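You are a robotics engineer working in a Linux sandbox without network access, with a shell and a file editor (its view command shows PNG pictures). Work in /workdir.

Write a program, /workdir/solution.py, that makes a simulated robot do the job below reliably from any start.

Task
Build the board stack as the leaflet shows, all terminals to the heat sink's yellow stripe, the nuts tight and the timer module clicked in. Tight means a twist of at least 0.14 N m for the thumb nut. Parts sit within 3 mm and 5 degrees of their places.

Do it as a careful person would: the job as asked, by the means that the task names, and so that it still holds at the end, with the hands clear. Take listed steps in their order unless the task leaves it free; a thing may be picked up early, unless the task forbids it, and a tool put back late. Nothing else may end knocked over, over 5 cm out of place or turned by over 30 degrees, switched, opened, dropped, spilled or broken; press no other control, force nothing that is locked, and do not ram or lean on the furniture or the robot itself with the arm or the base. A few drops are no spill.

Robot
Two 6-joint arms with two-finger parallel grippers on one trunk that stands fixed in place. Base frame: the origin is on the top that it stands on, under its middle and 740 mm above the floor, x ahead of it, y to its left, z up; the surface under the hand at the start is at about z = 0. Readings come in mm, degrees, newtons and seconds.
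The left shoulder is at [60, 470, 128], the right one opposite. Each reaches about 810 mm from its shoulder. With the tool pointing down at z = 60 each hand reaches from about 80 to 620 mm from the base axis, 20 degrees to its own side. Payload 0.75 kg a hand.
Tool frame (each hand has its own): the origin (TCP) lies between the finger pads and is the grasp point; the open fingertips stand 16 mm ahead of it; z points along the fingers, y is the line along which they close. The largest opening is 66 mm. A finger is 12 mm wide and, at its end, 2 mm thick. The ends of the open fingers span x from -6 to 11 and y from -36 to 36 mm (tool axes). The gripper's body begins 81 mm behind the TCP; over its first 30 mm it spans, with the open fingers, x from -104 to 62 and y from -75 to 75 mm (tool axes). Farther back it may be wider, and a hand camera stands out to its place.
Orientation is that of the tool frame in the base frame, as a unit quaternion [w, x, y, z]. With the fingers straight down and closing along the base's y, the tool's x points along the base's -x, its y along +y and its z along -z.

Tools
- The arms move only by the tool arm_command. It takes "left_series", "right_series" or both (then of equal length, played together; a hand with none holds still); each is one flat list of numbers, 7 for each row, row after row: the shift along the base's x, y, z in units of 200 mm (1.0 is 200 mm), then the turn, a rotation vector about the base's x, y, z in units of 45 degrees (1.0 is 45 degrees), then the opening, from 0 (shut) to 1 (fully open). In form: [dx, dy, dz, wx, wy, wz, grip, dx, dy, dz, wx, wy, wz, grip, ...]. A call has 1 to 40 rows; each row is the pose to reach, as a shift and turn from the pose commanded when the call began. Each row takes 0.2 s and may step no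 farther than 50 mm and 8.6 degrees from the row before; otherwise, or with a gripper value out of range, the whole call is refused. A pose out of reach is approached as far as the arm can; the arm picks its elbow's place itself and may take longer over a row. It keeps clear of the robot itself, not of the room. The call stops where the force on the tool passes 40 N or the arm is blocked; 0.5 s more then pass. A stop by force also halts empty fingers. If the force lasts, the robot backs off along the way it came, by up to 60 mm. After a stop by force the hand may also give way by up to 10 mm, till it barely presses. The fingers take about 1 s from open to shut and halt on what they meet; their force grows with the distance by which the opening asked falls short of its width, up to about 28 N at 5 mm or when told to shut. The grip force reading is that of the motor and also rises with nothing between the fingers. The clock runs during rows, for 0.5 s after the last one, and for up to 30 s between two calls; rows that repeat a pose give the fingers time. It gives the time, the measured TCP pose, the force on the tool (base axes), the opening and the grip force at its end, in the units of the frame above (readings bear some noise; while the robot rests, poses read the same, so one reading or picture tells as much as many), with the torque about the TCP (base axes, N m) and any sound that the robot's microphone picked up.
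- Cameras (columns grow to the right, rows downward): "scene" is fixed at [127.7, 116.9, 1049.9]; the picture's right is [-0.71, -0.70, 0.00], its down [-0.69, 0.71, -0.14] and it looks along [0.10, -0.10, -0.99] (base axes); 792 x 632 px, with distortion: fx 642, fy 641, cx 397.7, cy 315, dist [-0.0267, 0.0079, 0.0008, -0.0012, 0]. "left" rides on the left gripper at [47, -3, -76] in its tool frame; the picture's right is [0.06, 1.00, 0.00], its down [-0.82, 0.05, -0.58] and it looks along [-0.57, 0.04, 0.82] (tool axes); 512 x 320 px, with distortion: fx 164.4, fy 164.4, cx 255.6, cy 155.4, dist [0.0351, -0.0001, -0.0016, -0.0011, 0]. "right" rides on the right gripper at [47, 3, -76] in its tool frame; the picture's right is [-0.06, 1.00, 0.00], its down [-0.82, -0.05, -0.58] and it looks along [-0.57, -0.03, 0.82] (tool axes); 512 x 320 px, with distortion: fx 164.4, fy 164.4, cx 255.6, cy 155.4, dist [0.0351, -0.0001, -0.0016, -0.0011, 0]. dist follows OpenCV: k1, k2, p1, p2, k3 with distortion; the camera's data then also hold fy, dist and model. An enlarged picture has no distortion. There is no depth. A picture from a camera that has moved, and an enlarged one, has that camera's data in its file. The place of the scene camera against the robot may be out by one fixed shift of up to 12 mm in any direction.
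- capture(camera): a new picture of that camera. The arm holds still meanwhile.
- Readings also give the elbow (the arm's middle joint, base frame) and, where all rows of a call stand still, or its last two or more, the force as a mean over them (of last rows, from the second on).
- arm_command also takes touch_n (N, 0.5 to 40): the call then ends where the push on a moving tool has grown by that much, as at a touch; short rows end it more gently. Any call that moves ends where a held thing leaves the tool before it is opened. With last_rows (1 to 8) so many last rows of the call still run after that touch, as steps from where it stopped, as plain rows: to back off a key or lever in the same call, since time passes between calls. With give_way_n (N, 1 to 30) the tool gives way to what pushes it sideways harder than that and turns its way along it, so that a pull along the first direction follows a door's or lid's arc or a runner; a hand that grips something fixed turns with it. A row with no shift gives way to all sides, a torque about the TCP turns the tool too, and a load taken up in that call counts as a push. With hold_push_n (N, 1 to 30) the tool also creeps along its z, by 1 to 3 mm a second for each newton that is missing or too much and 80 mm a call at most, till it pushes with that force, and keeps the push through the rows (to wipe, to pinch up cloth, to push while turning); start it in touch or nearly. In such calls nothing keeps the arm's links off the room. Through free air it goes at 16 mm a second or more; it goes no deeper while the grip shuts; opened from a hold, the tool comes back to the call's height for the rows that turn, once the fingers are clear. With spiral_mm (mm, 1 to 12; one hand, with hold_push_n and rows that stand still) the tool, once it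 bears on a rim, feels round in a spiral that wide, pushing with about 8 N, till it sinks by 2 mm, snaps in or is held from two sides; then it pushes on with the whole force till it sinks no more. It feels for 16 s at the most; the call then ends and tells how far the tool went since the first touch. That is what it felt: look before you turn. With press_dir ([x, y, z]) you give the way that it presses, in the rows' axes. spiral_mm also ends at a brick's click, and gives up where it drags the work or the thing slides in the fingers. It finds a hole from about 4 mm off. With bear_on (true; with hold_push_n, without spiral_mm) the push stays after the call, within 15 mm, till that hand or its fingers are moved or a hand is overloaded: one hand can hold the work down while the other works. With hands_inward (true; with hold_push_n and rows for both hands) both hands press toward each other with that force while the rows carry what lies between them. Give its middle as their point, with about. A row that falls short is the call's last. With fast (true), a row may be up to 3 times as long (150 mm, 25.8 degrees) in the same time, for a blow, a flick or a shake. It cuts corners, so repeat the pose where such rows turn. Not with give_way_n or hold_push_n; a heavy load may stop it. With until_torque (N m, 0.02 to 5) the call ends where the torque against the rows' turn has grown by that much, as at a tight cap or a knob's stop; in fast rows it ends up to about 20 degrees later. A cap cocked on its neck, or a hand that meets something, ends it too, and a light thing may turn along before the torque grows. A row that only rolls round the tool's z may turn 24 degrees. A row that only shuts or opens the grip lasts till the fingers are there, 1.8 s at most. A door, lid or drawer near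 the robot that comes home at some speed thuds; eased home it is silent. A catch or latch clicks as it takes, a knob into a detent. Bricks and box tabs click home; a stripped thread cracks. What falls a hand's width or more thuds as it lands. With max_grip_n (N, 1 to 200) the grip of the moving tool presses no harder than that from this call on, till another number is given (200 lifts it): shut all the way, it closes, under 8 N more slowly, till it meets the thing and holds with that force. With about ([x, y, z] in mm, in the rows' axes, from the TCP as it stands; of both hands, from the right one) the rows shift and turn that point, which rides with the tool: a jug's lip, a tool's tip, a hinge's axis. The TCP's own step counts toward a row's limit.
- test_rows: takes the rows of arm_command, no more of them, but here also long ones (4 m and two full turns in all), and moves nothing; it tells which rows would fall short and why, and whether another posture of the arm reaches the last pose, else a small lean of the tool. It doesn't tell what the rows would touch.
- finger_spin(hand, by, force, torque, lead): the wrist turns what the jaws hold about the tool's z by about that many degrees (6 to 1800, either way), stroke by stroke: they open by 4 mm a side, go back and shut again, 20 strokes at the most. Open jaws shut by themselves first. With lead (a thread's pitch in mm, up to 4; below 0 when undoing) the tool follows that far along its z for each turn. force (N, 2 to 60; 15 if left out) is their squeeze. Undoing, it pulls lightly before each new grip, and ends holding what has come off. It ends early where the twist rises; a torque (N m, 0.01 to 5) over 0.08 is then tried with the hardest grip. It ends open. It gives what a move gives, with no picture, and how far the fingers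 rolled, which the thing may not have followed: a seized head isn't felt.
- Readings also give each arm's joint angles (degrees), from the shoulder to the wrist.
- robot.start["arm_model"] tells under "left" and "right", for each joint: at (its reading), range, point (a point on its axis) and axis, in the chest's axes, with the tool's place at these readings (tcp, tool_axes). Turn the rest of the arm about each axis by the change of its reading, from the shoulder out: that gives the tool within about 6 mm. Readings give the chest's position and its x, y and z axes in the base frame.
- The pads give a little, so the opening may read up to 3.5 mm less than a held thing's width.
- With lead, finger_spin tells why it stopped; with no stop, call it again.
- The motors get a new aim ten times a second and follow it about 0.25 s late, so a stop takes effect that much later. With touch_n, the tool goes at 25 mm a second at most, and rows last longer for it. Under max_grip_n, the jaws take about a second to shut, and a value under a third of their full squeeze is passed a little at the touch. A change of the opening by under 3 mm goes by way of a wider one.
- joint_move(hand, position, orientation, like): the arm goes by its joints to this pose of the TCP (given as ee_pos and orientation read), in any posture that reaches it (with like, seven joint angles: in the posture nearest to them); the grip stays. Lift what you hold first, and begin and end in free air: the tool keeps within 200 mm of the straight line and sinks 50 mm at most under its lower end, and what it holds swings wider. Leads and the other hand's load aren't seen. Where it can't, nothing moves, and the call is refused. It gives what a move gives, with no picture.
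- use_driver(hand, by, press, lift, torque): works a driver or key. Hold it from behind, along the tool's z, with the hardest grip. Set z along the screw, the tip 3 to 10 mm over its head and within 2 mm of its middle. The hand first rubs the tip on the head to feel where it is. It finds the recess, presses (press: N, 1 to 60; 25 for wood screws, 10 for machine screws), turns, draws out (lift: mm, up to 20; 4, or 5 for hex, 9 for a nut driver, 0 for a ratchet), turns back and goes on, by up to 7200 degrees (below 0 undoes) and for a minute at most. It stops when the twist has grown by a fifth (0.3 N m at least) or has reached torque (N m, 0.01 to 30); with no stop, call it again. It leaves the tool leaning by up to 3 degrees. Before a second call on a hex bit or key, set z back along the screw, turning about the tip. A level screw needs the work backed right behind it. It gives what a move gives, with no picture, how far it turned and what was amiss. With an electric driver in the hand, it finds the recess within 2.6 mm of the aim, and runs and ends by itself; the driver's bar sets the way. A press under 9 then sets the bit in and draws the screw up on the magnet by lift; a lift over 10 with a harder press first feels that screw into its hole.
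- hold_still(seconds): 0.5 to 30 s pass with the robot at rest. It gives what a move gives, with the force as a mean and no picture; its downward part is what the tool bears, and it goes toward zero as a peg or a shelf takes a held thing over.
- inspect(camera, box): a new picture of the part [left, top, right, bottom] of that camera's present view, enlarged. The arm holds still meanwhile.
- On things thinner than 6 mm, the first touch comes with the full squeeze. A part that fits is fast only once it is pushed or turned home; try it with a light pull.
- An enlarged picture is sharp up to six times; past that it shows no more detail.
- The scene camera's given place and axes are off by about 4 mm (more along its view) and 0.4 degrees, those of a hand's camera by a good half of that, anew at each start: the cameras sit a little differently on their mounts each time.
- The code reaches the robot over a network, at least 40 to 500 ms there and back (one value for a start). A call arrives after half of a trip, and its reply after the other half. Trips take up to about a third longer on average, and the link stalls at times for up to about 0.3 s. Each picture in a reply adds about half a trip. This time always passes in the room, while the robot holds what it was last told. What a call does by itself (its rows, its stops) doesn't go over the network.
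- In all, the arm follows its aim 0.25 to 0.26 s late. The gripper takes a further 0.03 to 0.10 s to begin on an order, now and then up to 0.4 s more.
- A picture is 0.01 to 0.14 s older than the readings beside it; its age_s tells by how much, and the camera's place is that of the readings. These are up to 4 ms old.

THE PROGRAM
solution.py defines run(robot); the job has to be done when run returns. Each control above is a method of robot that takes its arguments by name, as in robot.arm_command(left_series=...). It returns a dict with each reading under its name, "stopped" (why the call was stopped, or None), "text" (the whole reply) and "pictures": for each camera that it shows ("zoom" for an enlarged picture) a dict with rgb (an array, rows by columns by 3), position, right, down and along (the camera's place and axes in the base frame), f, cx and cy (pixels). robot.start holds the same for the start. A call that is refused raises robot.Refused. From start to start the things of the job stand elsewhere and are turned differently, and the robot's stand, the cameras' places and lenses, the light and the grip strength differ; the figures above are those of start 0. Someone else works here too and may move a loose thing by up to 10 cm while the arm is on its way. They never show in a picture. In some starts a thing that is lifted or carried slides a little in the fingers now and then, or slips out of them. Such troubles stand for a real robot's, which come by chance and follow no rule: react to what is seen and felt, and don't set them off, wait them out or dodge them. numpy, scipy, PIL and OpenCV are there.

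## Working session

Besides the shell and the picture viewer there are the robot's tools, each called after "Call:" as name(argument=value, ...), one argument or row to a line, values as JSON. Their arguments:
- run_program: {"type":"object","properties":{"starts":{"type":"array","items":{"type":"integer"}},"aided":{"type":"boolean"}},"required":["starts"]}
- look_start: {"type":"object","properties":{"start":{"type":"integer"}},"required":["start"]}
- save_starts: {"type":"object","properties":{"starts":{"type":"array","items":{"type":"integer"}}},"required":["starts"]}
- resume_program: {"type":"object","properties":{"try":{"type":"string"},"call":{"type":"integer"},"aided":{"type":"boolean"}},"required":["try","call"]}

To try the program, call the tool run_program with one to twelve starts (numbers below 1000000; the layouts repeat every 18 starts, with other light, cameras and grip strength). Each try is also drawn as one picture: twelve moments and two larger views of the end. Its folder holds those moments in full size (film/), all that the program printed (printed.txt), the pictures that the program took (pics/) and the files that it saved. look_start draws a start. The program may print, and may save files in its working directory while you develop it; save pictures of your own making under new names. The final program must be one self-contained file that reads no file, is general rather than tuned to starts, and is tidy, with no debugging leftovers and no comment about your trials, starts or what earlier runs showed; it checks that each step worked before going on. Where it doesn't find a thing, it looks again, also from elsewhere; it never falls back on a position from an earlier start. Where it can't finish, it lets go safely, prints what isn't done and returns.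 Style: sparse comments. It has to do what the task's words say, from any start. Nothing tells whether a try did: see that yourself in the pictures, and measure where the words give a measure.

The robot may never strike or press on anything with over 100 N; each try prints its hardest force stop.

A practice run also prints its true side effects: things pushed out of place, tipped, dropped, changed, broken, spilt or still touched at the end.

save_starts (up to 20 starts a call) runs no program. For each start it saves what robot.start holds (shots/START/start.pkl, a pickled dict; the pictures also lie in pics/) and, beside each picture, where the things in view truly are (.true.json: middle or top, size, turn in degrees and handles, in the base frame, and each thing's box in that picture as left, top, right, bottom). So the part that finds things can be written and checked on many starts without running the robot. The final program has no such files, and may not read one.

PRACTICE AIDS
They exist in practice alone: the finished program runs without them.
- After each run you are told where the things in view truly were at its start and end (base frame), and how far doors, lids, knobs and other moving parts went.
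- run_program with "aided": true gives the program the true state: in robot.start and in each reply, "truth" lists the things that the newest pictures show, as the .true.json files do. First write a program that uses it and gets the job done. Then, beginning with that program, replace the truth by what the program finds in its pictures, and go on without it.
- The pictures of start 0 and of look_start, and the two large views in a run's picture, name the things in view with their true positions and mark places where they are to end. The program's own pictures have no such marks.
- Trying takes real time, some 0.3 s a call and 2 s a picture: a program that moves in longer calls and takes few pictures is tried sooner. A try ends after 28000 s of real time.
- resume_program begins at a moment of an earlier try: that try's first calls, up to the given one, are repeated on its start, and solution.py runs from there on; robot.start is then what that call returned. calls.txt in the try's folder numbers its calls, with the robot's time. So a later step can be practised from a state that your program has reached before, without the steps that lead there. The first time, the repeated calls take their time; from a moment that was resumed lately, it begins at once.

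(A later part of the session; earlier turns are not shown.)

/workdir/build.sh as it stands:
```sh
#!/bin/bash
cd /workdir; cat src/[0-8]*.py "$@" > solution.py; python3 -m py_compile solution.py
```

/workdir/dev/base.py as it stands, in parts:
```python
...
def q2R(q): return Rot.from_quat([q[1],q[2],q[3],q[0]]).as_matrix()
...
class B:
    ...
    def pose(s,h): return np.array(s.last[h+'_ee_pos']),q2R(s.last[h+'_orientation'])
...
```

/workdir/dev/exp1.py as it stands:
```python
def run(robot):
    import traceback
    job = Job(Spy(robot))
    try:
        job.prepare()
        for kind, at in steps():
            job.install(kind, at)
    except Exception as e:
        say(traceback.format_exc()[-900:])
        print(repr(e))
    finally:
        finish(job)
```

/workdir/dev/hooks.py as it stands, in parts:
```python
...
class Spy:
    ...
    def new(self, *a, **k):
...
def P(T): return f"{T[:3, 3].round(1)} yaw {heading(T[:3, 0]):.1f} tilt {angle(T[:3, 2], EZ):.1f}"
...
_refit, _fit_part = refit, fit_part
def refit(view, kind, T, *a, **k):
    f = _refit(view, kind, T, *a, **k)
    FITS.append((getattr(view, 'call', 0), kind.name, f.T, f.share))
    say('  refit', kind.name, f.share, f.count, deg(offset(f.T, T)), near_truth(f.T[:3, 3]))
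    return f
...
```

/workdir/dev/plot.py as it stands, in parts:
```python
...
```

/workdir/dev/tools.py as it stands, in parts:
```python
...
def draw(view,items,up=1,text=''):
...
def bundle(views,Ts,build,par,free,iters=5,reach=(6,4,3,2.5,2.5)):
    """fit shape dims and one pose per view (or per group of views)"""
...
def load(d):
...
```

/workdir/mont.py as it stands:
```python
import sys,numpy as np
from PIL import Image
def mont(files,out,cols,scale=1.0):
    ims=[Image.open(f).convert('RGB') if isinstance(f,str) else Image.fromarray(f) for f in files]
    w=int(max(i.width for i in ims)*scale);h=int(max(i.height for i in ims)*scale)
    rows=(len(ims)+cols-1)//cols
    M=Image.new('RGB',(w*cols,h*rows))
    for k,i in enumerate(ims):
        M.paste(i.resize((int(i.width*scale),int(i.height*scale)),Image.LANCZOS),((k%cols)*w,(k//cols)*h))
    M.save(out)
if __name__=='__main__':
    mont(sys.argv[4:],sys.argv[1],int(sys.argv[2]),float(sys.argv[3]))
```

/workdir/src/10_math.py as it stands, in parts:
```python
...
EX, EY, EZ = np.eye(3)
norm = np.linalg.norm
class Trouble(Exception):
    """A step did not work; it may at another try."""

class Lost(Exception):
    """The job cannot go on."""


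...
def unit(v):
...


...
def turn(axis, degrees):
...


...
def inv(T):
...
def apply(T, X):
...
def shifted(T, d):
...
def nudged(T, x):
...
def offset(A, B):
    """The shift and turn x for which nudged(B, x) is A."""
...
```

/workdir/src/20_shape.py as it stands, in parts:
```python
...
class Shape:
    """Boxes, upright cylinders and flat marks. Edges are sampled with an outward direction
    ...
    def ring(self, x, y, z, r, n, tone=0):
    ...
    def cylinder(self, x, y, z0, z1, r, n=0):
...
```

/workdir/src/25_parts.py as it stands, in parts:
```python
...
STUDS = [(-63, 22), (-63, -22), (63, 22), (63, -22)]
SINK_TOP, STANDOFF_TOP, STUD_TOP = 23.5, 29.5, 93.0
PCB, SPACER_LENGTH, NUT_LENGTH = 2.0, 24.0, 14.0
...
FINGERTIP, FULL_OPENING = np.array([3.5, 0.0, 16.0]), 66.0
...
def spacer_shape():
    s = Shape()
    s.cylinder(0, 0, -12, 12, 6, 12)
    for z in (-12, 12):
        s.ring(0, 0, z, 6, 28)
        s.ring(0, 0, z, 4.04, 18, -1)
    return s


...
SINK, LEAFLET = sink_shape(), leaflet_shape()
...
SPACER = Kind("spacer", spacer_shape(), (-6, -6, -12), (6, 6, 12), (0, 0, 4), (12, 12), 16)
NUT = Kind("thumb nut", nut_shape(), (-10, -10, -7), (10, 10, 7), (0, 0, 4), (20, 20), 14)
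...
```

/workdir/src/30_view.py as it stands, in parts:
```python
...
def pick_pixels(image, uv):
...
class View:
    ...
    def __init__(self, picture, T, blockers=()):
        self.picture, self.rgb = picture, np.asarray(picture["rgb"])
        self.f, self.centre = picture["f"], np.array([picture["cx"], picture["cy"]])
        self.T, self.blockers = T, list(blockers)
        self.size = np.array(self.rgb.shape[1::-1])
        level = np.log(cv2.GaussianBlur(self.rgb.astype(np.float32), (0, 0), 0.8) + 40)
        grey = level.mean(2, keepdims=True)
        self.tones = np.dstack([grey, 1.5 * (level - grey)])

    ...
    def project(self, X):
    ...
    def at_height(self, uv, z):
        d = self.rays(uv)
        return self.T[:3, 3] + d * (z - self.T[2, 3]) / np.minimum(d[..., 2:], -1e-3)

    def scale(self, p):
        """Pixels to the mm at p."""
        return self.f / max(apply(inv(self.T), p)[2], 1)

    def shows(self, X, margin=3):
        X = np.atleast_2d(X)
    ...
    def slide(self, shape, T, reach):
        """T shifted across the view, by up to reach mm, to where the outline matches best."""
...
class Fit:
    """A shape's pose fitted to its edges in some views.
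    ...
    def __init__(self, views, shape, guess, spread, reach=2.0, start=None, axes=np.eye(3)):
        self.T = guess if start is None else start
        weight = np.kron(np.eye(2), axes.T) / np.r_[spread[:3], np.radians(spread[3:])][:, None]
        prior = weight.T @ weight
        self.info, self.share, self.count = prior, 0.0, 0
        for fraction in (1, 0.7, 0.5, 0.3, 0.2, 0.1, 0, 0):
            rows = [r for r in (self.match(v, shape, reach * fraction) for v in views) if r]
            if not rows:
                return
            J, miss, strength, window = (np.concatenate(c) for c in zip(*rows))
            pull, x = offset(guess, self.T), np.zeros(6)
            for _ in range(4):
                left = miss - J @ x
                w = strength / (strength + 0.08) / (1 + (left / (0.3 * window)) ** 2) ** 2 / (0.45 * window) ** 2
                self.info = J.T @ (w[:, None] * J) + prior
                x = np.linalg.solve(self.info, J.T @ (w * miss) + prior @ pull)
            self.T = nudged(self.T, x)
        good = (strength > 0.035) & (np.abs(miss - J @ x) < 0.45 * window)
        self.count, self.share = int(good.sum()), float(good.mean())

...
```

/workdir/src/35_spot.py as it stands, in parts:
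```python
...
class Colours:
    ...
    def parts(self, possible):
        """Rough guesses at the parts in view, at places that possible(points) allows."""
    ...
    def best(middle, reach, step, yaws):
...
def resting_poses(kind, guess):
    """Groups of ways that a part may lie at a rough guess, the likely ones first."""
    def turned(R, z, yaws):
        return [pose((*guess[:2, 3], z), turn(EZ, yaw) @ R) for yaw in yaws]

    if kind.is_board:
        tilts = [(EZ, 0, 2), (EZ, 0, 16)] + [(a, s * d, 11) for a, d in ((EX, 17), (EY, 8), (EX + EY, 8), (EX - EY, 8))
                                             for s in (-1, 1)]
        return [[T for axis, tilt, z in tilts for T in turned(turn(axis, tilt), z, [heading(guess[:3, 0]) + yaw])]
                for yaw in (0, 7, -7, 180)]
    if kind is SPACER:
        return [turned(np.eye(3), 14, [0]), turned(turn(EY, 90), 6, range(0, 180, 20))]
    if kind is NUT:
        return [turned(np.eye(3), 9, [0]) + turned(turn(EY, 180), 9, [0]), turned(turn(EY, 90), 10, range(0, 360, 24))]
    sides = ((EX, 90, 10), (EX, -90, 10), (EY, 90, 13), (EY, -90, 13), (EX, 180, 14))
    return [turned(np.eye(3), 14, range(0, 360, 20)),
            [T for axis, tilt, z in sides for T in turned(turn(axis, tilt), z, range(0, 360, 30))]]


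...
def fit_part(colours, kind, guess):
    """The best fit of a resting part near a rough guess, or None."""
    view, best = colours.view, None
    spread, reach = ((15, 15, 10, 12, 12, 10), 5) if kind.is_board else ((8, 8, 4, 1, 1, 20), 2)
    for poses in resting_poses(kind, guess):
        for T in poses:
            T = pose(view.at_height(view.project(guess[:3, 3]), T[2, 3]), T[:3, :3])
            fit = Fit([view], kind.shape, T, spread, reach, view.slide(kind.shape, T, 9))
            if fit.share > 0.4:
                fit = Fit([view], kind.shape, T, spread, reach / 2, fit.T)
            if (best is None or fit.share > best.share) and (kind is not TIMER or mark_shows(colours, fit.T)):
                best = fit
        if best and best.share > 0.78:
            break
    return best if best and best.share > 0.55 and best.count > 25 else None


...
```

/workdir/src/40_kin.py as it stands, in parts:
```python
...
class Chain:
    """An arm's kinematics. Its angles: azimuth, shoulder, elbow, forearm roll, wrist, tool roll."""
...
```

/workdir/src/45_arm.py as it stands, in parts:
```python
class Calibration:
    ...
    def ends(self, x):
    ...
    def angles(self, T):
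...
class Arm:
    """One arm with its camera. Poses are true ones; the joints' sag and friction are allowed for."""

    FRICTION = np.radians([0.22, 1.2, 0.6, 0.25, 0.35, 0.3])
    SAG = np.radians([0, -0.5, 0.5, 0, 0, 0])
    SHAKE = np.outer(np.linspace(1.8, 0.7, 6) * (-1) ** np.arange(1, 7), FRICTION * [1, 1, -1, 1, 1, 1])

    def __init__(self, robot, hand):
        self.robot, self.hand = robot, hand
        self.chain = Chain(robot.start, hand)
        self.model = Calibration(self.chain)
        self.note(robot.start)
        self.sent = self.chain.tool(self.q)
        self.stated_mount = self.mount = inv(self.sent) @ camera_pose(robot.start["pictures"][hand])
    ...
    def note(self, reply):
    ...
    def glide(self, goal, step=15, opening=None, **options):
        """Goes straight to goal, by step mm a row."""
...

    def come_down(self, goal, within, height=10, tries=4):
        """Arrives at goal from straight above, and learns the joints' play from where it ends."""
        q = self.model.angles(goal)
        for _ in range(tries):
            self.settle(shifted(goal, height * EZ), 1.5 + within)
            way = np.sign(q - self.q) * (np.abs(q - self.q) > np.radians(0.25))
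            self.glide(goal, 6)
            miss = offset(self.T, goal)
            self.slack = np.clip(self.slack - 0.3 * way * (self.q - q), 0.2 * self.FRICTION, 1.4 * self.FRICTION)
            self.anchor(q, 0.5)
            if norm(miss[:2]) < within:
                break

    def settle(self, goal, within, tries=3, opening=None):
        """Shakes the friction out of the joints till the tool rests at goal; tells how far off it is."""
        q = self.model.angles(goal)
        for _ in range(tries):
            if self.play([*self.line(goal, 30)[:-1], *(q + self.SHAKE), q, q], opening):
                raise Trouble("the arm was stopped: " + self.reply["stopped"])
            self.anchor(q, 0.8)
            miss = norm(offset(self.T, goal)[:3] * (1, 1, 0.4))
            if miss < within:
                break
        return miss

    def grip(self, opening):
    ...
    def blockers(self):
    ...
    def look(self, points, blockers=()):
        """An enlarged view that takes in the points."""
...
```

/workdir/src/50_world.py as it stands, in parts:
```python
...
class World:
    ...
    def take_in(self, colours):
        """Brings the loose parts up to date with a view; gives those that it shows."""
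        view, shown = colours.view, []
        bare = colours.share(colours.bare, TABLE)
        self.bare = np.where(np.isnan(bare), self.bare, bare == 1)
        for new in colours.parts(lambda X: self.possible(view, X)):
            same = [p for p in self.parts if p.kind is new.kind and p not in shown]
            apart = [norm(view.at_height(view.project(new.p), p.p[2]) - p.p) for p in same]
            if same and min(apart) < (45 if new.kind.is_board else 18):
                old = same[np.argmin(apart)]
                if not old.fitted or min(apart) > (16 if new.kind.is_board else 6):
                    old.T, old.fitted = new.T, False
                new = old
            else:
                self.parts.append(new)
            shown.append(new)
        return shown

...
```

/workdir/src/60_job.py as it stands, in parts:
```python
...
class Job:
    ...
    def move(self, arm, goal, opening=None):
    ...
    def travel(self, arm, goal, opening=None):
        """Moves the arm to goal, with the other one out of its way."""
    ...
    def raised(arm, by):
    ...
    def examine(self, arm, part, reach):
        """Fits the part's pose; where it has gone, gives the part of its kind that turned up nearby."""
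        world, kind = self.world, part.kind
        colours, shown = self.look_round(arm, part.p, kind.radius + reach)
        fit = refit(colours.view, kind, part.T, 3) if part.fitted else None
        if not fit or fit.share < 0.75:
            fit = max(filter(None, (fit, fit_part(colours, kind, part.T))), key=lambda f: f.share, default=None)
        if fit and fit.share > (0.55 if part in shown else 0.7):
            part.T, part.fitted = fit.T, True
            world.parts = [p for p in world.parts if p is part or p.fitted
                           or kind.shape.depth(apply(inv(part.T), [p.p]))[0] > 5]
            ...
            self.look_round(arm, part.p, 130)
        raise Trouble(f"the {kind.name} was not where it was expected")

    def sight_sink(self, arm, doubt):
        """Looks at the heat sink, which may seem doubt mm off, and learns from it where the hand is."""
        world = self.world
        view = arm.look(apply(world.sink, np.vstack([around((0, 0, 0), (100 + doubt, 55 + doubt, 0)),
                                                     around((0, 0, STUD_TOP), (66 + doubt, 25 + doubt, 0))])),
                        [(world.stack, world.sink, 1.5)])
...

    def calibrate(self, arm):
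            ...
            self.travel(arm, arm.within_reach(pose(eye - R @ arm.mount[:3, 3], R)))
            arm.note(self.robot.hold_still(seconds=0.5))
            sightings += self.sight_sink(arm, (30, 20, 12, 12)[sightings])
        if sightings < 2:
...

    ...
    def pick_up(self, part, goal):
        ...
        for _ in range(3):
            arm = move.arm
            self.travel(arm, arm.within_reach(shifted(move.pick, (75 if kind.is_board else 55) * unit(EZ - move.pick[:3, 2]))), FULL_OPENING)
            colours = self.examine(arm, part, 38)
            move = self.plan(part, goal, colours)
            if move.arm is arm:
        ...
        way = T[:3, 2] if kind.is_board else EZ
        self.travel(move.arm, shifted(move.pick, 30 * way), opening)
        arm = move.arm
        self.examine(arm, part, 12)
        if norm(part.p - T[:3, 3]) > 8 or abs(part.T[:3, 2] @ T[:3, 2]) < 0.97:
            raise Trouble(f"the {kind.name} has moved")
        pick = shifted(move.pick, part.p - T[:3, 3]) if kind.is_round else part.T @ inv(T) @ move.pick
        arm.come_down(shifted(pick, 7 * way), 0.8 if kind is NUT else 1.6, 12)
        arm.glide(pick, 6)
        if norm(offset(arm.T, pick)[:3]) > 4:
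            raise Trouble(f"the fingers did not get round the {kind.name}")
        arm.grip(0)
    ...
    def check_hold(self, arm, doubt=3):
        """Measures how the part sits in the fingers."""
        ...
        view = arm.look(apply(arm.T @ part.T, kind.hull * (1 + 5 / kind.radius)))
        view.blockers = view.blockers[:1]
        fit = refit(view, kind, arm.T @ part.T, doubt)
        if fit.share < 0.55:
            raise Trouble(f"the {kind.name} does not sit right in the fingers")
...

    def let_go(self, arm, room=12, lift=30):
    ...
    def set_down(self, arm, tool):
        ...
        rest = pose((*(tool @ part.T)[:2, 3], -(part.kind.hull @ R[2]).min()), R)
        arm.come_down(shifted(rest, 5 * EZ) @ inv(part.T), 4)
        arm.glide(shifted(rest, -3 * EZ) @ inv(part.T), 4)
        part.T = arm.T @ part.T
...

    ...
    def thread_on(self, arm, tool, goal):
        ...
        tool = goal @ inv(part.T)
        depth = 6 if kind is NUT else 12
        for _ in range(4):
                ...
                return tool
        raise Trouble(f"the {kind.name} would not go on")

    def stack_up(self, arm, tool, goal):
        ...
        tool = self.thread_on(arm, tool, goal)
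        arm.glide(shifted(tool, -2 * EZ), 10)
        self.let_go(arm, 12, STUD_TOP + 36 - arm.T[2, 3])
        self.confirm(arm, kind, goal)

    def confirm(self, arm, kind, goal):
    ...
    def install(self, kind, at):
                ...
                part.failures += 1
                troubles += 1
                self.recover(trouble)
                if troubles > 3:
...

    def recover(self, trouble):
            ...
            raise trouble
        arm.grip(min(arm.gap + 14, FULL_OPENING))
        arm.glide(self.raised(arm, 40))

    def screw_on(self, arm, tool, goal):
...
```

View /workdir/tmp/a.png

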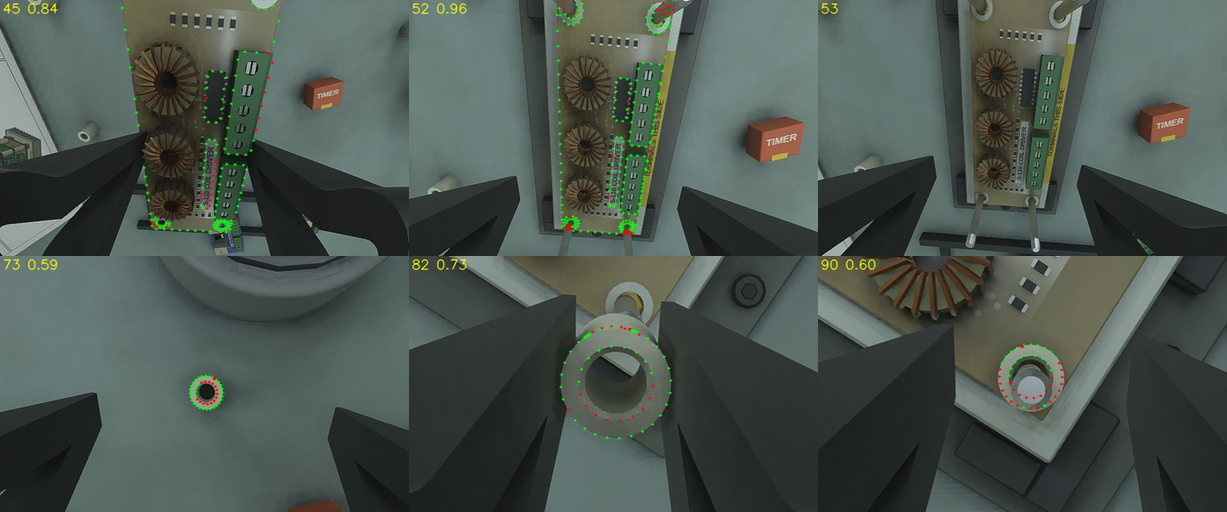

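```bash
cd /workdir; cat > tmp/fr2.py <<'E'
import sys; sys.path.insert(0,'/workdir/dev')
from tools import *
from base import q2R
d='/workdir/runs/010_start1';h='left'
LOG,V,st=pickle.load(open(d+'/log.pkl','rb'));r=LOG[0][2];K=Chain(r,h);rd=lambda r:pose(r[h+'_ee_pos'],q2R(r[h+'_orientation']))
S=rd(r)
for i,(n,k,r) in enumerate(LOG):
    if n=='arm_command' and h+'_series' in k:
        rows=np.reshape(k[h+'_series'],(-1,7))[:,:6]*([200]*3+[np.pi/4]*3);S=nudged(S,rows[-1]);q=K.angles(rd(r))
        if 34<i<44 or 75<i<89 or 133<i<150: print(i,len(rows),'cmd-read',np.degrees(K.angles(S)-q),'moved',np.degrees(q-q0),r[h+'_ft_force'])
        q0=q
print(LOG[87][2]['text'][:700])
E
python3 tmp/fr2.py
```

```text
35 8 cmd-read [ 0.06  0.57 -0.41  0.06 -0.18 -0.09] moved [ 0.67  0.4   1.35  0.48 -1.56  0.21] [-2.2, 1.8, -0.5]
36 4 cmd-read [ 0.23  1.33 -0.26 -0.01 -0.29 -0.24] moved [ 0.06  1.28  1.25  0.45 -2.39 -0.66] [0.8, -1.4, 2.0]
37 8 cmd-read [-0.01 -0.19 -0.62 -0.23  0.21 -0.35] moved [ 0.08 -0.69 -1.06 -0.27  1.83  0.84] [-0.6, -0.3, -1.8]
38 3 cmd-read [-0.1   0.97  0.31  0.03 -0.65 -0.51] moved [-0.12  0.31  0.28 -0.16 -1.18 -0.76] [0.9, -0.5, 3.4]
39 8 cmd-read [ 0.27  0.07 -0.73  0.08 -0.05 -0.17] moved [-0.18 -1.06  0.06 -0.2   1.39  0.33] [1.1, -1.0, -0.1]
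40 3 cmd-read [ 0.22  1.46 -0.18  0.15 -0.41 -0.36] moved [ 0.41  0.74  0.55  0.46 -2.01 -0.41] [0.3, -1.6, 2.5]
41 3 cmd-read [ 0.22  1.71 -0.86  0.18  0.3   0.02] moved [ 0.    0.7   1.33  0.07 -1.92 -0.46] [0.8, -1.3, 2.4]
42 1 cmd-read [ 0.22  1.51 -0.8   0.12  0.18  0.18] moved [-0.    0.2  -0.06  0.07  0.12 -0.15] [-1.9, 1.4, 2.1]
43 5 cmd-read [ 0.03 -0.7  -1.05 -0.17  0.21  0.27] moved [ 0.13 -4.46 -3.55 -0.64  7.8   1.54] [0.0, 0.4, -4.7]
76 8 cmd-read [ 0.36  0.37 -0.56 -0.87  0.21  0.99] moved [-0.03  0.32  0.65  0.   -1.72  0.71] [-1.0, 2.9, 0.1]
77 4 cmd-read [ 0.1   0.63  0.45 -0.7  -0.36  1.01] moved [ 0.    1.91  0.21 -0.04 -1.36  1.03] [0.3, -1.7, 2.3]
78 2 cmd-read [ 0.2  -1.14 -0.03 -0.66 -0.1   0.78] moved [-0.17 -0.07  1.25 -0.39 -1.4  -0.  ] [1.6, -7.7, -0.7]
79 1 cmd-read [ 0.23 -1.1  -0.07 -0.77 -0.07  0.84] moved [-0.03 -0.05  0.04  0.11 -0.04 -0.07] [1.0, -2.3, 0.1]
80 5 cmd-read [ 0.28 -1.18 -1.07 -0.73  0.44  0.48] moved [ 0.09 -2.99 -3.36  0.72  6.27 -2.42] [-0.1, 1.0, -3.1]
81 8 cmd-read [ 0.75 -1.08 -0.51 -0.75  0.03  1.06] moved [ 29.97 -16.97  11.14   0.43   4.34  -4.11] [-1.3, -0.8, -3.3]
83 8 cmd-read [ 0.5   0.38  0.   -0.78 -0.08  1.21] moved [ 1.95  1.5   2.21 -4.77 -1.49  3.89] [-2.3, 1.4, -0.4]
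84 8 cmd-read [ 0.37  0.44 -0.46 -0.63  0.21  0.87] moved [ 0.21  0.27  0.74 -0.06 -0.39  0.66] [-3.0, 1.1, -0.7]
85 3 cmd-read [ 0.11  0.9   0.2  -0.45 -0.2   1.14] moved [ 0.01  1.1   0.8  -0.03 -1.31  0.5 ] [2.0, -0.5, 2.4]
86 4 cmd-read [ 0.18  0.81  0.58 -1.05 -0.67  1.62] moved [-0.13  0.71  1.18  0.04 -1.8   0.58] [1.4, 0.0, 2.0]
87 7 cmd-read [ 0.15  1.86  0.07 -0.36 -0.52  1.18] moved [ 0.2   2.99  4.88 -1.77 -7.72  4.27] [3.0, 1.6, 18.3]
88 1 cmd-read [ 0.27  1.25 -0.85 -0.65  0.59  0.8 ] moved [-0.12  0.62  0.92  0.28 -1.11  0.39] [-1.1, 1.3, 1.4]
t: 118.0
left_ee_pos: [283.2, 103.5, 63.0]
left_orientation: [-0.219, -0.271, 0.934, -0.073]
left_ft_force: [3.0, 1.6, 18.3]
left_ft_torque: [0.26, 0.16, -0.16]
left_finger_gap: 10.8
left_gripper_force: 33.3
left_joint angles: [46.7, 22.3, 0.0, 95.8, 28.5, 68.8, 66.9]
left_elbow: [174.8, 346.2, 385.5]
right_ee_pos: [310.9, -410.9, 218.4]
right_orientation: [-0.025, -0.09, 0.995, 0.045]
right_ft_force: [0.2, -0.2, -0.7]
right_ft_torque: [-0.03, 0.02, 0.03]
right_finger_gap: 65.8
right_gripper_force: 0.0
right_joint angles: [9.1, -17.6, 0.0, 110.4, 5.4, 89.7, -1.4]
right_elbow: [24.9, -473.6, 432.7]
left joints allow a turn about the tool's z of: [240.0, -100.0]
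chest position: [0.0, -0.0, 128
```

```bash
cd /workdir; cat > tmp/sp.py <<'E'
import sys; sys.path.insert(0,'/workdir/dev')
from tools import *
LOG,V,st=load('010_start1')
def build(P):
    s=Shape();s.cylinder(0,0,-12,12,6,12)
    for z in(-12,12): s.ring(0,0,z,P['o'],28);s.ring(0,0,z,P['c'],18,-1);s.ring(0,0,z,P['b'],18,-1)
    return s
F=[f for f in st['fits'] if f[0] in(95,116,126,171,102,133,180)]
par,Ts=bundle([V[f[0]] for f in F],[f[2] for f in F],build,dict(o=6,c=4.04,b=3.4),['o','c','b'],reach=(3,3,2.5))
for f,T in zip(F,Ts): print(f[0],offset(T,f[2])*[1,1,1,57,57,57],T[2,3])
ims=[draw(V[f[0]],[(build(par),T)]) for f,T in zip(F,Ts)][:2]
# stud tops
for k in (8,22):
    v=V[k];f=Fit([v],SINK,st['sink'],[9]*3+[3]*3,3,v.slide(SINK,st['sink'],8));row=[]
    for x,y in STUDS:
        e=apply(inv(f.T),v.T[:3,3])-(x,y,0);u=unit(np.cross(EZ,e));g=np.array([x,y,0])+np.arange(-6.4,6.4,.1)[None,:,None]*u+np.arange(104,72,-.1)[:,None,None]*EZ
        im=pick_pixels(v.rgb,v.project(apply(f.T,g)));im[40::50,::4]=(255,0,0);row.append(im)
    ims.append(np.hstack(row))
mont(ims,'/workdir/tmp/a.png',2)
E
python3 tmp/sp.py
```

```text
median px 0.287 o=5.99(0.02), c=4.00(0.02), b=3.39(0.03)
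95 [-0.07 -0.02  0.17  0.04 -0.15  0.  ] 15.109843570426944
102 [-0.05 -0.    0.09 -0.   -0.08 -0.  ] 134.30115776841893
116 [ 0.   -0.04  0.16  0.18  0.07 -0.  ] 15.719324275959174
126 [-0.03 -0.03  0.06 -0.   -0.01 -0.  ] 13.41693698042162
133 [-0.03 -0.07  0.07  0.1   0.02 -0.  ] 130.22146274965897
171 [-0.06 -0.03  0.09  0.03 -0.03  0.  ] 13.464065468830643
180 [-0.02 -0.07  0.07 -0.01 -0.11  0.  ] 125.60342764558924
```

View /workdir/tmp/a.png

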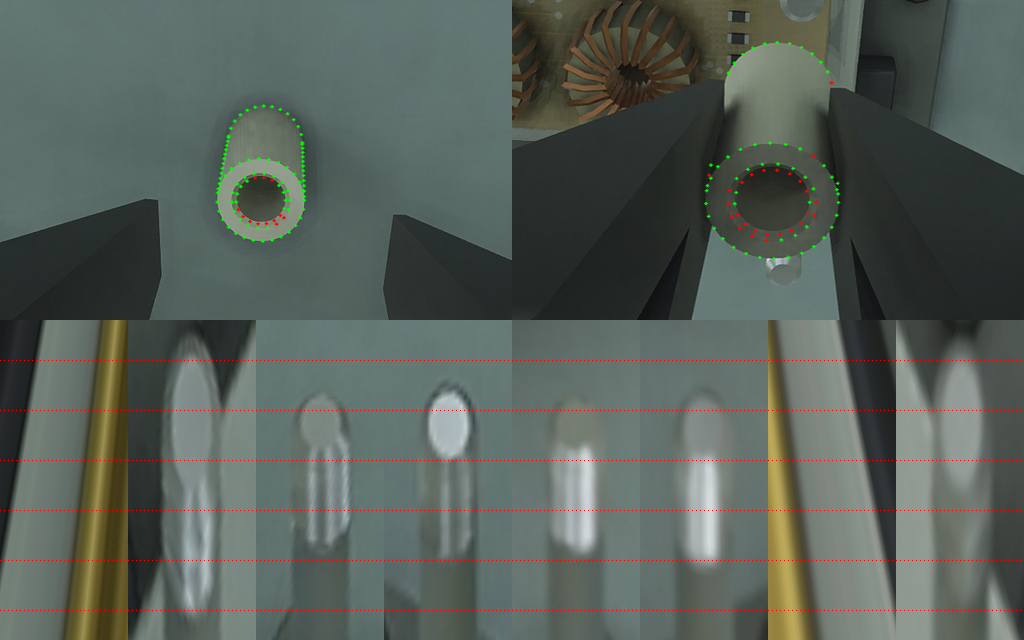

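```bash
cd /workdir; cat > dev/ed.py <<'E'
import glob
def sub(name,*pairs):
    p=glob.glob(f'/workdir/src/{name}*')[0] if '/' not in name else '/workdir/'+name;s=open(p).read()
    for a,b in zip(pairs[::2],pairs[1::2]):
        if isinstance(a,tuple):
            i=s.index(a[0]);j=s.index(a[1],i) if a[1] else len(s);s=s[:i]+b+s[j:]
        else:
            assert a in s,(name,a);s=s.replace(a,b)
    open(p,'w').write(s)
E
python3 - <<'E'
import sys; sys.path.insert(0,'/workdir/dev')
from ed import sub
sub('30','''        level = np.log(cv2.GaussianBlur(self.rgb.astype(np.float32), (0, 0), 0.8) + 40)
''','''        level = cv2.GaussianBlur(self.rgb.astype(np.float32), (0, 0), 0.8) / 120
''')
sub('25','23.5, 29.5, 93.0','23.5, 32.0, 94.0','s.ring(0, 0, z, 4.04, 18, -1)','s.ring(0, 0, z, 4, 14, -1)\n        s.ring(0, 0, z, 3.4, 8, -1)')
sub('45','np.linspace(1.8, 0.7, 6) * (-1) ** np.arange(1, 7)','np.linspace(2.0, 0.6, 8) * (-1) ** np.arange(1, 9)',
('    def come_down','    def settle'),'''    def descend(self, goal):
        """Glides down through free air from a settled pose, and learns the joints' play from where it ends."""
        q = self.model.angles(goal)
        way = np.sign(q - self.q) * (np.abs(q - self.q) > np.radians(0.4))
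        self.glide(goal, 8)
        self.slack = np.clip(self.slack - 0.2 * way * (self.q - q), 0.3 * self.FRICTION, 1.3 * self.FRICTION)

''','def settle(self, goal, within, tries=3, opening=None):','def settle(self, goal, within, tries=3):','*(q + self.SHAKE), q, q], opening):','*(q + self.SHAKE), q]):')
sub('35',('def refit',None),'''def refit(view, kind, T, doubt, tilt=2.0):
    """The fit of a part that should be at T, within doubt mm and tilt degrees."""
    fits = [Fit([view], kind.shape, T, [doubt] * 3 + [tilt, tilt, 4], reach, start)
            for start in (T, view.slide(kind.shape, T, 1.5 * doubt)) for reach in (0.7, 2)]
    return max(fits, key=lambda f: f.share)


''','''        if best and best.share > 0.78:''','''        if best and best.share > 0.72:''','turned(np.eye(3), 14, [0]), turned(turn(EY, 90), 6','turned(np.eye(3), 12, [0]) + turned(np.eye(3), 18, [0]), turned(turn(EY, 90), 6')
sub('50','''            else:
                self.parts.append(new)
''','''            elif not any(p.kind.radius > new.kind.radius + 3 and p.hides(new.p, view) for p in self.parts):
                self.parts.append(new)
            else:
                continue
''')
sub('25','''        return self.T[:3, 3]
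''','''        return self.T[:3, 3]

    def hides(self, p, view):
        """Whether the part is on the view's line of sight through p."""
        eye, beyond = apply(inv(self.T), [view.T[:3, 3], view.at_height(view.project(p), -5)])
        return self.kind.shape.hides(beyond[None], eye, 3)[0]
''')
sub('10','class Lost(','''class Mistake(Trouble):
    """A part is not where it was thought to be."""


class Lost(''')
sub('60','raise Trouble(f"the {kind.name} was not where','raise Mistake(f"the {kind.name} was not where','raise Trouble(f"the {kind.name} has moved','raise Mistake(f"the {kind.name} has moved',
'refit(colours.view, kind, part.T, 3)','refit(colours.view, kind, part.T, 3, 2 if kind.is_board else 0.4)',
'''        self.travel(move.arm, shifted(move.pick, 30 * way), opening)
        arm = move.arm
''','''        arm = move.arm
        self.travel(arm, shifted(move.pick, 27 * way), opening)
        arm.settle(shifted(move.pick, 25 * way), 6)
''',
('        arm.come_down(shifted(pick','            raise Trouble(f"the fingers did not get'),'''        arm.descend(shifted(pick, way))
        within = 1.0 if kind is NUT else 1.6
        if norm(offset(arm.T, pick)[:3] * (1, 1, 0.7)) > within and arm.settle(pick, within) > 2.5:
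''',
'''        fit = refit(view, kind, arm.T @ part.T, doubt)
''','''        pivot = pose(apply(part.T, kind.grip))
        fit = max((refit(view, kind, arm.T @ pivot @ pose(R=turn(EY, a)) @ inv(pivot) @ part.T, doubt) for a in (0, -4, 4)),
                  key=lambda f: f.count * f.share)
''',
'arm.come_down(shifted(rest, 5 * EZ) @ inv(part.T), 4)','arm.settle(shifted(rest, 10 * EZ) @ inv(part.T), 3)','shifted(rest, -3 * EZ)','shifted(rest, -EZ)',
('        depth = 6 if kind is NUT','        raise Trouble(f"the {kind.name} would not go on'),'''        for _ in range(4):
            arm.settle(shifted(tool, (entry + 7) * EZ), 0.9)
            arm.glide(shifted(tool, (entry - (3 if kind is NUT else 8)) * EZ), 4)
            if kind is NUT or (arm.T @ part.T)[2, 3] < goal[2, 3] + entry - 4:
                return tool
''',
'''        arm.glide(shifted(tool, -2 * EZ), 10)
        self.let_go(arm, 12, STUD_TOP + 36 - arm.T[2, 3])
        self.confirm(arm, kind, goal)
''','''        arm.glide(shifted(tool, EZ), 10)
        if kind is SPACER:
            self.check_hold(arm)
            if norm(offset(arm.T @ arm.held.T, goal)[:3] * (1, 1, 0.2)) > 3.5:
                raise Trouble("the spacer is not on its stud")
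        self.let_go(arm, 12, STUD_TOP + 36 - arm.T[2, 3])
        if kind.is_board:
            self.confirm(arm, kind, goal)
''',
'''        view.blockers = view.blockers[:1]
''','''        view.blockers = [view.blockers[0], (SINK, self.world.sink, 0.5)]
''',
'''            arm.note(self.robot.hold_still(seconds=0.5))
''','','''        world = self.world
        view = arm.look(apply(world.sink, np.v''','''        world = self.world
        arm.note(self.robot.hold_still(seconds=0.5))
        view = arm.look(apply(world.sink, np.v''',
'troubles += 1\n','troubles += 0.2 if isinstance(trouble, Mistake) else 1\n',
'''        arm.grip(min(arm.gap + 14, FULL_OPENING))
        arm.glide(self.raised(arm, 40))
''','''        if not isinstance(trouble, Mistake):
            arm.grip(min(arm.gap + 14, FULL_OPENING))
            arm.glide(self.raised(arm, 40))
''')
E
python3 tmp/sp.py; python3 tmp/det.py | tail -n 37 | awk '{printf "%s ", $3} END {print ""}'; ./build.sh dev/hooks.py dev/exp1.py
```

```text
median px 0.263 o=6.00(0.02), c=4.02(0.02), b=3.38(0.03)
95 [ 0.03  0.   -0.08  0.03 -0.12  0.  ] 14.852487500984234
102 [-0.01  0.    0.03  0.02 -0.09 -0.  ] 134.2458267692757
116 [-0.02  0.03 -0.12  0.17  0.08 -0.  ] 15.43943178765865
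126 [ 0.08  0.07 -0.15 -0.08  0.08 -0.  ] 13.210074698235491
133 [ 0.01  0.08 -0.07  0.06  0.03 -0.  ] 130.08165129622188
171 [ 0.1   0.05 -0.15 -0.03  0.08  0.  ] 13.218254006546767
180 [ 0.04  0.07 -0.09 -0.1  -0.14  0.  ] 125.45144865358884
0.91 0.93 0.84 0.75 0.96 0.91 0.88 0.94 0.99 0.99 0.97 0.94 0.97 0.95 0.88 0.96 0.87 0.93 0.88 0.97 0.86 0.93 0.99 0.89 0.75 0.58 0.68 0.71 None 0.92 0.95 0.95 1.0 0.74 0.72  None 
```

Call:
run_program(
  starts=[1,0,7],
  aided=true,
)

```text
start 1: the program ran to its end; ended at 458 s after 308 calls; force stops 0; side effects: stack nut2 is still touched; picture: runs/011_start1/film.png
truly, at the start (base frame, mm): stacking board middle [345.0, 257.0, 21.0], turned -178.0 degrees; stacking board middle [76.0, 220.0, 17.0], turned -79.0 degrees; stacking board middle [205.0, 266.0, 23.0], turned -74.0 degrees; spacer middle [385.0, 94.0, 12.0], turned 170.0 degrees; spacer middle [375.0, -271.0, 12.0], turned -124.0 degrees; spacer middle [300.0, -172.0, 18.0], turned -144.0 degrees; spacer middle [84.0, -272.0, 12.0], turned 125.0 degrees; spacer middle [386.0, -20.0, 12.0], turned -61.0 degrees; spacer middle [348.0, -115.0, 12.0], turned 159.0 degrees; spacer middle [80.0, -20.0, 12.0], turned -71.0 degrees; spacer middle [420.0, -209.0, 12.0], turned -56.0 degrees; thumb nut middle [115.0, -223.0, 7.0], turned 24.0 degrees; thumb nut middle [340.0, -41.0, 7.0], turned -38.0 degrees; thumb nut middle [399.0, -152.0, 7.0], turned 44.0 degrees; thumb nut middle [384.0, -90.0, 7.0], turned 118.0 degrees; timer module middle [141.0, 34.0, 14.0], turned -162.0 degrees
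truly, at the end (base frame, mm): stacking board middle [259.0, 41.0, 41.0], turned -90.0 degrees; stacking board middle [258.0, 41.0, 68.0], turned -90.0 degrees; stacking board middle [258.0, 41.0, 94.0], turned -90.0 degrees; spacer middle [237.0, 104.0, 46.0], turned 156.0 degrees; spacer middle [281.0, -23.0, 73.0], turned -97.0 degrees; spacer middle [237.0, 103.0, 73.0], turned -127.0 degrees; spacer middle [236.0, -23.0, 73.0], turned 114.0 degrees; spacer middle [281.0, 104.0, 73.0], turned -61.0 degrees; spacer middle [281.0, -23.0, 46.0], turned 174.0 degrees; spacer middle [237.0, -23.0, 46.0], turned -25.0 degrees; thumb nut middle [115.0, -223.0, 7.0], turned 24.0 degrees; thumb nut middle [281.0, 104.0, 100.0], turned -39.0 degrees; thumb nut middle [399.0, -152.0, 7.0], turned 44.0 degrees; thumb nut middle [384.0, -90.0, 7.0], turned 118.0 degrees; timer module middle [141.0, 34.0, 14.0], turned -162.0 degrees; heat sink middle [259.0, 41.0, 49.0], turned -90.0 degrees
Lost('nut')

start 0: the program ran to its end; ended at 94 s after 59 calls; force stops 0; side effects: none; picture: runs/011_start0/film.png
truly, at the start (base frame, mm): stacking board middle [469.0, 210.0, 9.0], turned 67.0 degrees; stacking board middle [200.0, 294.0, 18.0], turned -139.0 degrees; stacking board middle [341.0, 395.0, 23.0], turned -82.0 degrees; spacer middle [476.0, 83.0, 12.0], turned 100.0 degrees; spacer middle [402.0, -106.0, 18.0], turned -164.0 degrees; spacer middle [448.0, -39.0, 12.0], turned 73.0 degrees; spacer middle [412.0, -40.0, 12.0], turned -56.0 degrees; spacer middle [235.0, 135.0, 12.0], turned -120.0 degrees; spacer middle [297.0, -331.0, 12.0], turned 4.0 degrees; spacer middle [480.0, -120.0, 12.0], turned -28.0 degrees; spacer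 middle [465.0, 37.0, 12.0], turned -177.0 degrees; thumb nut middle [260.0, -68.0, 7.0], turned 131.0 degrees; thumb nut middle [223.0, -265.0, 7.0], turned 155.0 degrees; thumb nut middle [319.0, -278.0, 7.0], turned -76.0 degrees; thumb nut middle [256.0, 86.0, 7.0], turned 101.0 degrees; timer module middle [255.0, 181.0, 14.0], turned 4.0 degrees
truly, at the end (base frame, mm): stacking board middle [357.0, 91.0, 41.0], turned -90.0 degrees; stacking board middle [200.0, 294.0, 18.0], turned -139.0 degrees; stacking board middle [341.0, 395.0, 23.0], turned -82.0 degrees; spacer middle [476.0, 83.0, 12.0], turned 100.0 degrees; spacer middle [402.0, -106.0, 18.0], turned -164.0 degrees; spacer middle [448.0, -39.0, 12.0], turned 73.0 degrees; spacer middle [412.0, -40.0, 12.0], turned -56.0 degrees; spacer middle [208.0, -70.0, 6.0], turned -58.0 degrees; spacer middle [297.0, -331.0, 12.0], turned 4.0 degrees; spacer middle [480.0, -120.0, 12.0], turned -28.0 degrees; spacer middle [465.0, 37.0, 12.0], turned -177.0 degrees; thumb nut middle [260.0, -68.0, 7.0], turned 131.0 degrees; thumb nut middle [223.0, -265.0, 7.0], turned 155.0 degrees; thumb nut middle [319.0, -278.0, 7.0], turned -76.0 degrees; thumb nut middle [256.0, 86.0, 7.0], turned 101.0 degrees; timer module middle [255.0, 181.0, 14.0], turned 4.0 degrees
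Trouble('the arm was stopped: stopped in row 4 (left hand): the held thing left the tool; the commanded pose is now the measured one')

start 7: the program ran to its end; ended at 474 s after 308 calls; force stops 0; side effects: stack nut4 is still touched; picture: runs/011_start7/film.png
truly, at the start (base frame, mm): stacking board middle [286.0, 247.0, 23.0], turned 131.0 degrees; stacking board middle [124.0, 197.0, 17.0], turned 97.0 degrees; stacking board middle [368.0, 88.0, 9.0], turned -90.0 degrees; spacer middle [367.0, -216.0, 12.0], turned -14.0 degrees; spacer middle [223.0, -198.0, 18.0], turned -151.0 degrees; spacer middle [192.0, -237.0, 18.0], turned -99.0 degrees; spacer middle [124.0, -24.0, 12.0], turned 148.0 degrees; spacer middle [362.0, -75.0, 12.0], turned -66.0 degrees; spacer middle [15.0, -273.0, 12.0], turned -108.0 degrees; spacer middle [446.0, -258.0, 12.0], turned -46.0 degrees; spacer middle [87.0, -98.0, 12.0], turned 66.0 degrees; thumb nut middle [359.0, -131.0, 7.0], turned -52.0 degrees; thumb nut middle [250.0, -118.0, 13.0], turned -147.0 degrees; thumb nut middle [165.0, -75.0, 7.0], turned 154.0 degrees; thumb nut middle [56.0, -49.0, 7.0], turned -98.0 degrees; timer module middle [367.0, -261.0, 14.0], turned 135.0 degrees
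truly, at the end (base frame, mm): stacking board middle [259.0, 40.0, 41.0], turned -90.0 degrees; stacking board middle [259.0, 40.0, 68.0], turned -90.0 degrees; stacking board middle [259.0, 40.0, 94.0], turned -90.0 degrees; spacer middle [281.0, -23.0, 73.0], turned 14.0 degrees; spacer middle [281.0, -24.0, 46.0], turned -147.0 degrees; spacer middle [237.0, -23.0, 46.0], turned -83.0 degrees; spacer middle [237.0, 103.0, 73.0], turned -55.0 degrees; spacer middle [281.0, 103.0, 73.0], turned 68.0 degrees; spacer middle [237.0, -23.0, 73.0], turned -4.0 degrees; spacer middle [236.0, 103.0, 46.0], turned 111.0 degrees; thumb nut middle [359.0, -131.0, 7.0], turned -52.0 degrees; thumb nut middle [250.0, -118.0, 13.0], turned -147.0 degrees; thumb nut middle [165.0, -75.0, 7.0], turned 154.0 degrees; thumb nut middle [281.0, 103.0, 100.0], turned -65.0 degrees; timer module middle [367.0, -261.0, 14.0], turned 135.0 degrees; heat sink middle [259.0, 40.0, 49.0], turned -90.0 degrees
Lost('nut')
```

```bash
cd /workdir; for d in runs/011*; do echo $d; grep -E 'STEP|TROUB|STOP|SOUND|Error' $d/say.txt | cut -c1-100; done
```

```text
runs/011_start0
  43.5 c30 STEP 0 tan board (0, 0, 34.0)
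  80.9 c50 STEP 1 spacer (-63, 22, 46.0)
  94.1 c59 STOPPED arm_command stopped in row 4 (left hand): the held thing left the tool; the comma
  94.1 c59 TROUBLE the arm was stopped: stopped in row 4 (left hand): the held thing left the tool; 
runs/011_start1
  39.3 c30 STEP 0 tan board (0, 0, 34.0)
  74.2 c51 STEP 1 spacer (-63, 22, 46.0)
 108.8 c73 STEP 2 spacer (-63, -22, 46.0)
 138.0 c94 STEP 3 spacer (63, 22, 46.0)
 172.5 c117 STEP 4 spacer (63, -22, 46.0)
 207.8 c140 STEP 5 green board (0, 0, 60.0)
 242.0 c162 STEP 6 spacer (-63, 22, 72.0)
 269.7 c182 STEP 7 spacer (-63, -22, 72.0)
 317.2 c211 STEP 8 spacer (63, 22, 72.0)
 347.3 c232 STEP 9 spacer (63, -22, 72.0)
 386.1 c257 STEP 10 blue board (0, 0, 86.0)
 431.1 c292 STEP 11 thumb nut (-63, 22, 93.0)
runs/011_start7
  40.1 c30 STEP 0 tan board (0, 0, 34.0)
  75.0 c50 STEP 1 spacer (-63, 22, 46.0)
 111.8 c73 STEP 2 spacer (-63, -22, 46.0)
 142.7 c93 STEP 3 spacer (63, 22, 46.0)
 149.8 c98 TROUBLE the spacer was not where it was expected
 177.7 c118 STEP 4 spacer (63, -22, 46.0)
 208.6 c139 STEP 5 green board (0, 0, 60.0)
 245.9 c161 STEP 6 spacer (-63, 22, 72.0)
 284.4 c184 STEP 7 spacer (-63, -22, 72.0)
 312.3 c204 STEP 8 spacer (63, 22, 72.0)
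 353.4 c234 STEP 9 spacer (63, -22, 72.0)
 381.8 c254 STEP 10 blue board (0, 0, 86.0)
 413.3 c275 STEP 11 thumb nut (-63, 22, 93.0)
```

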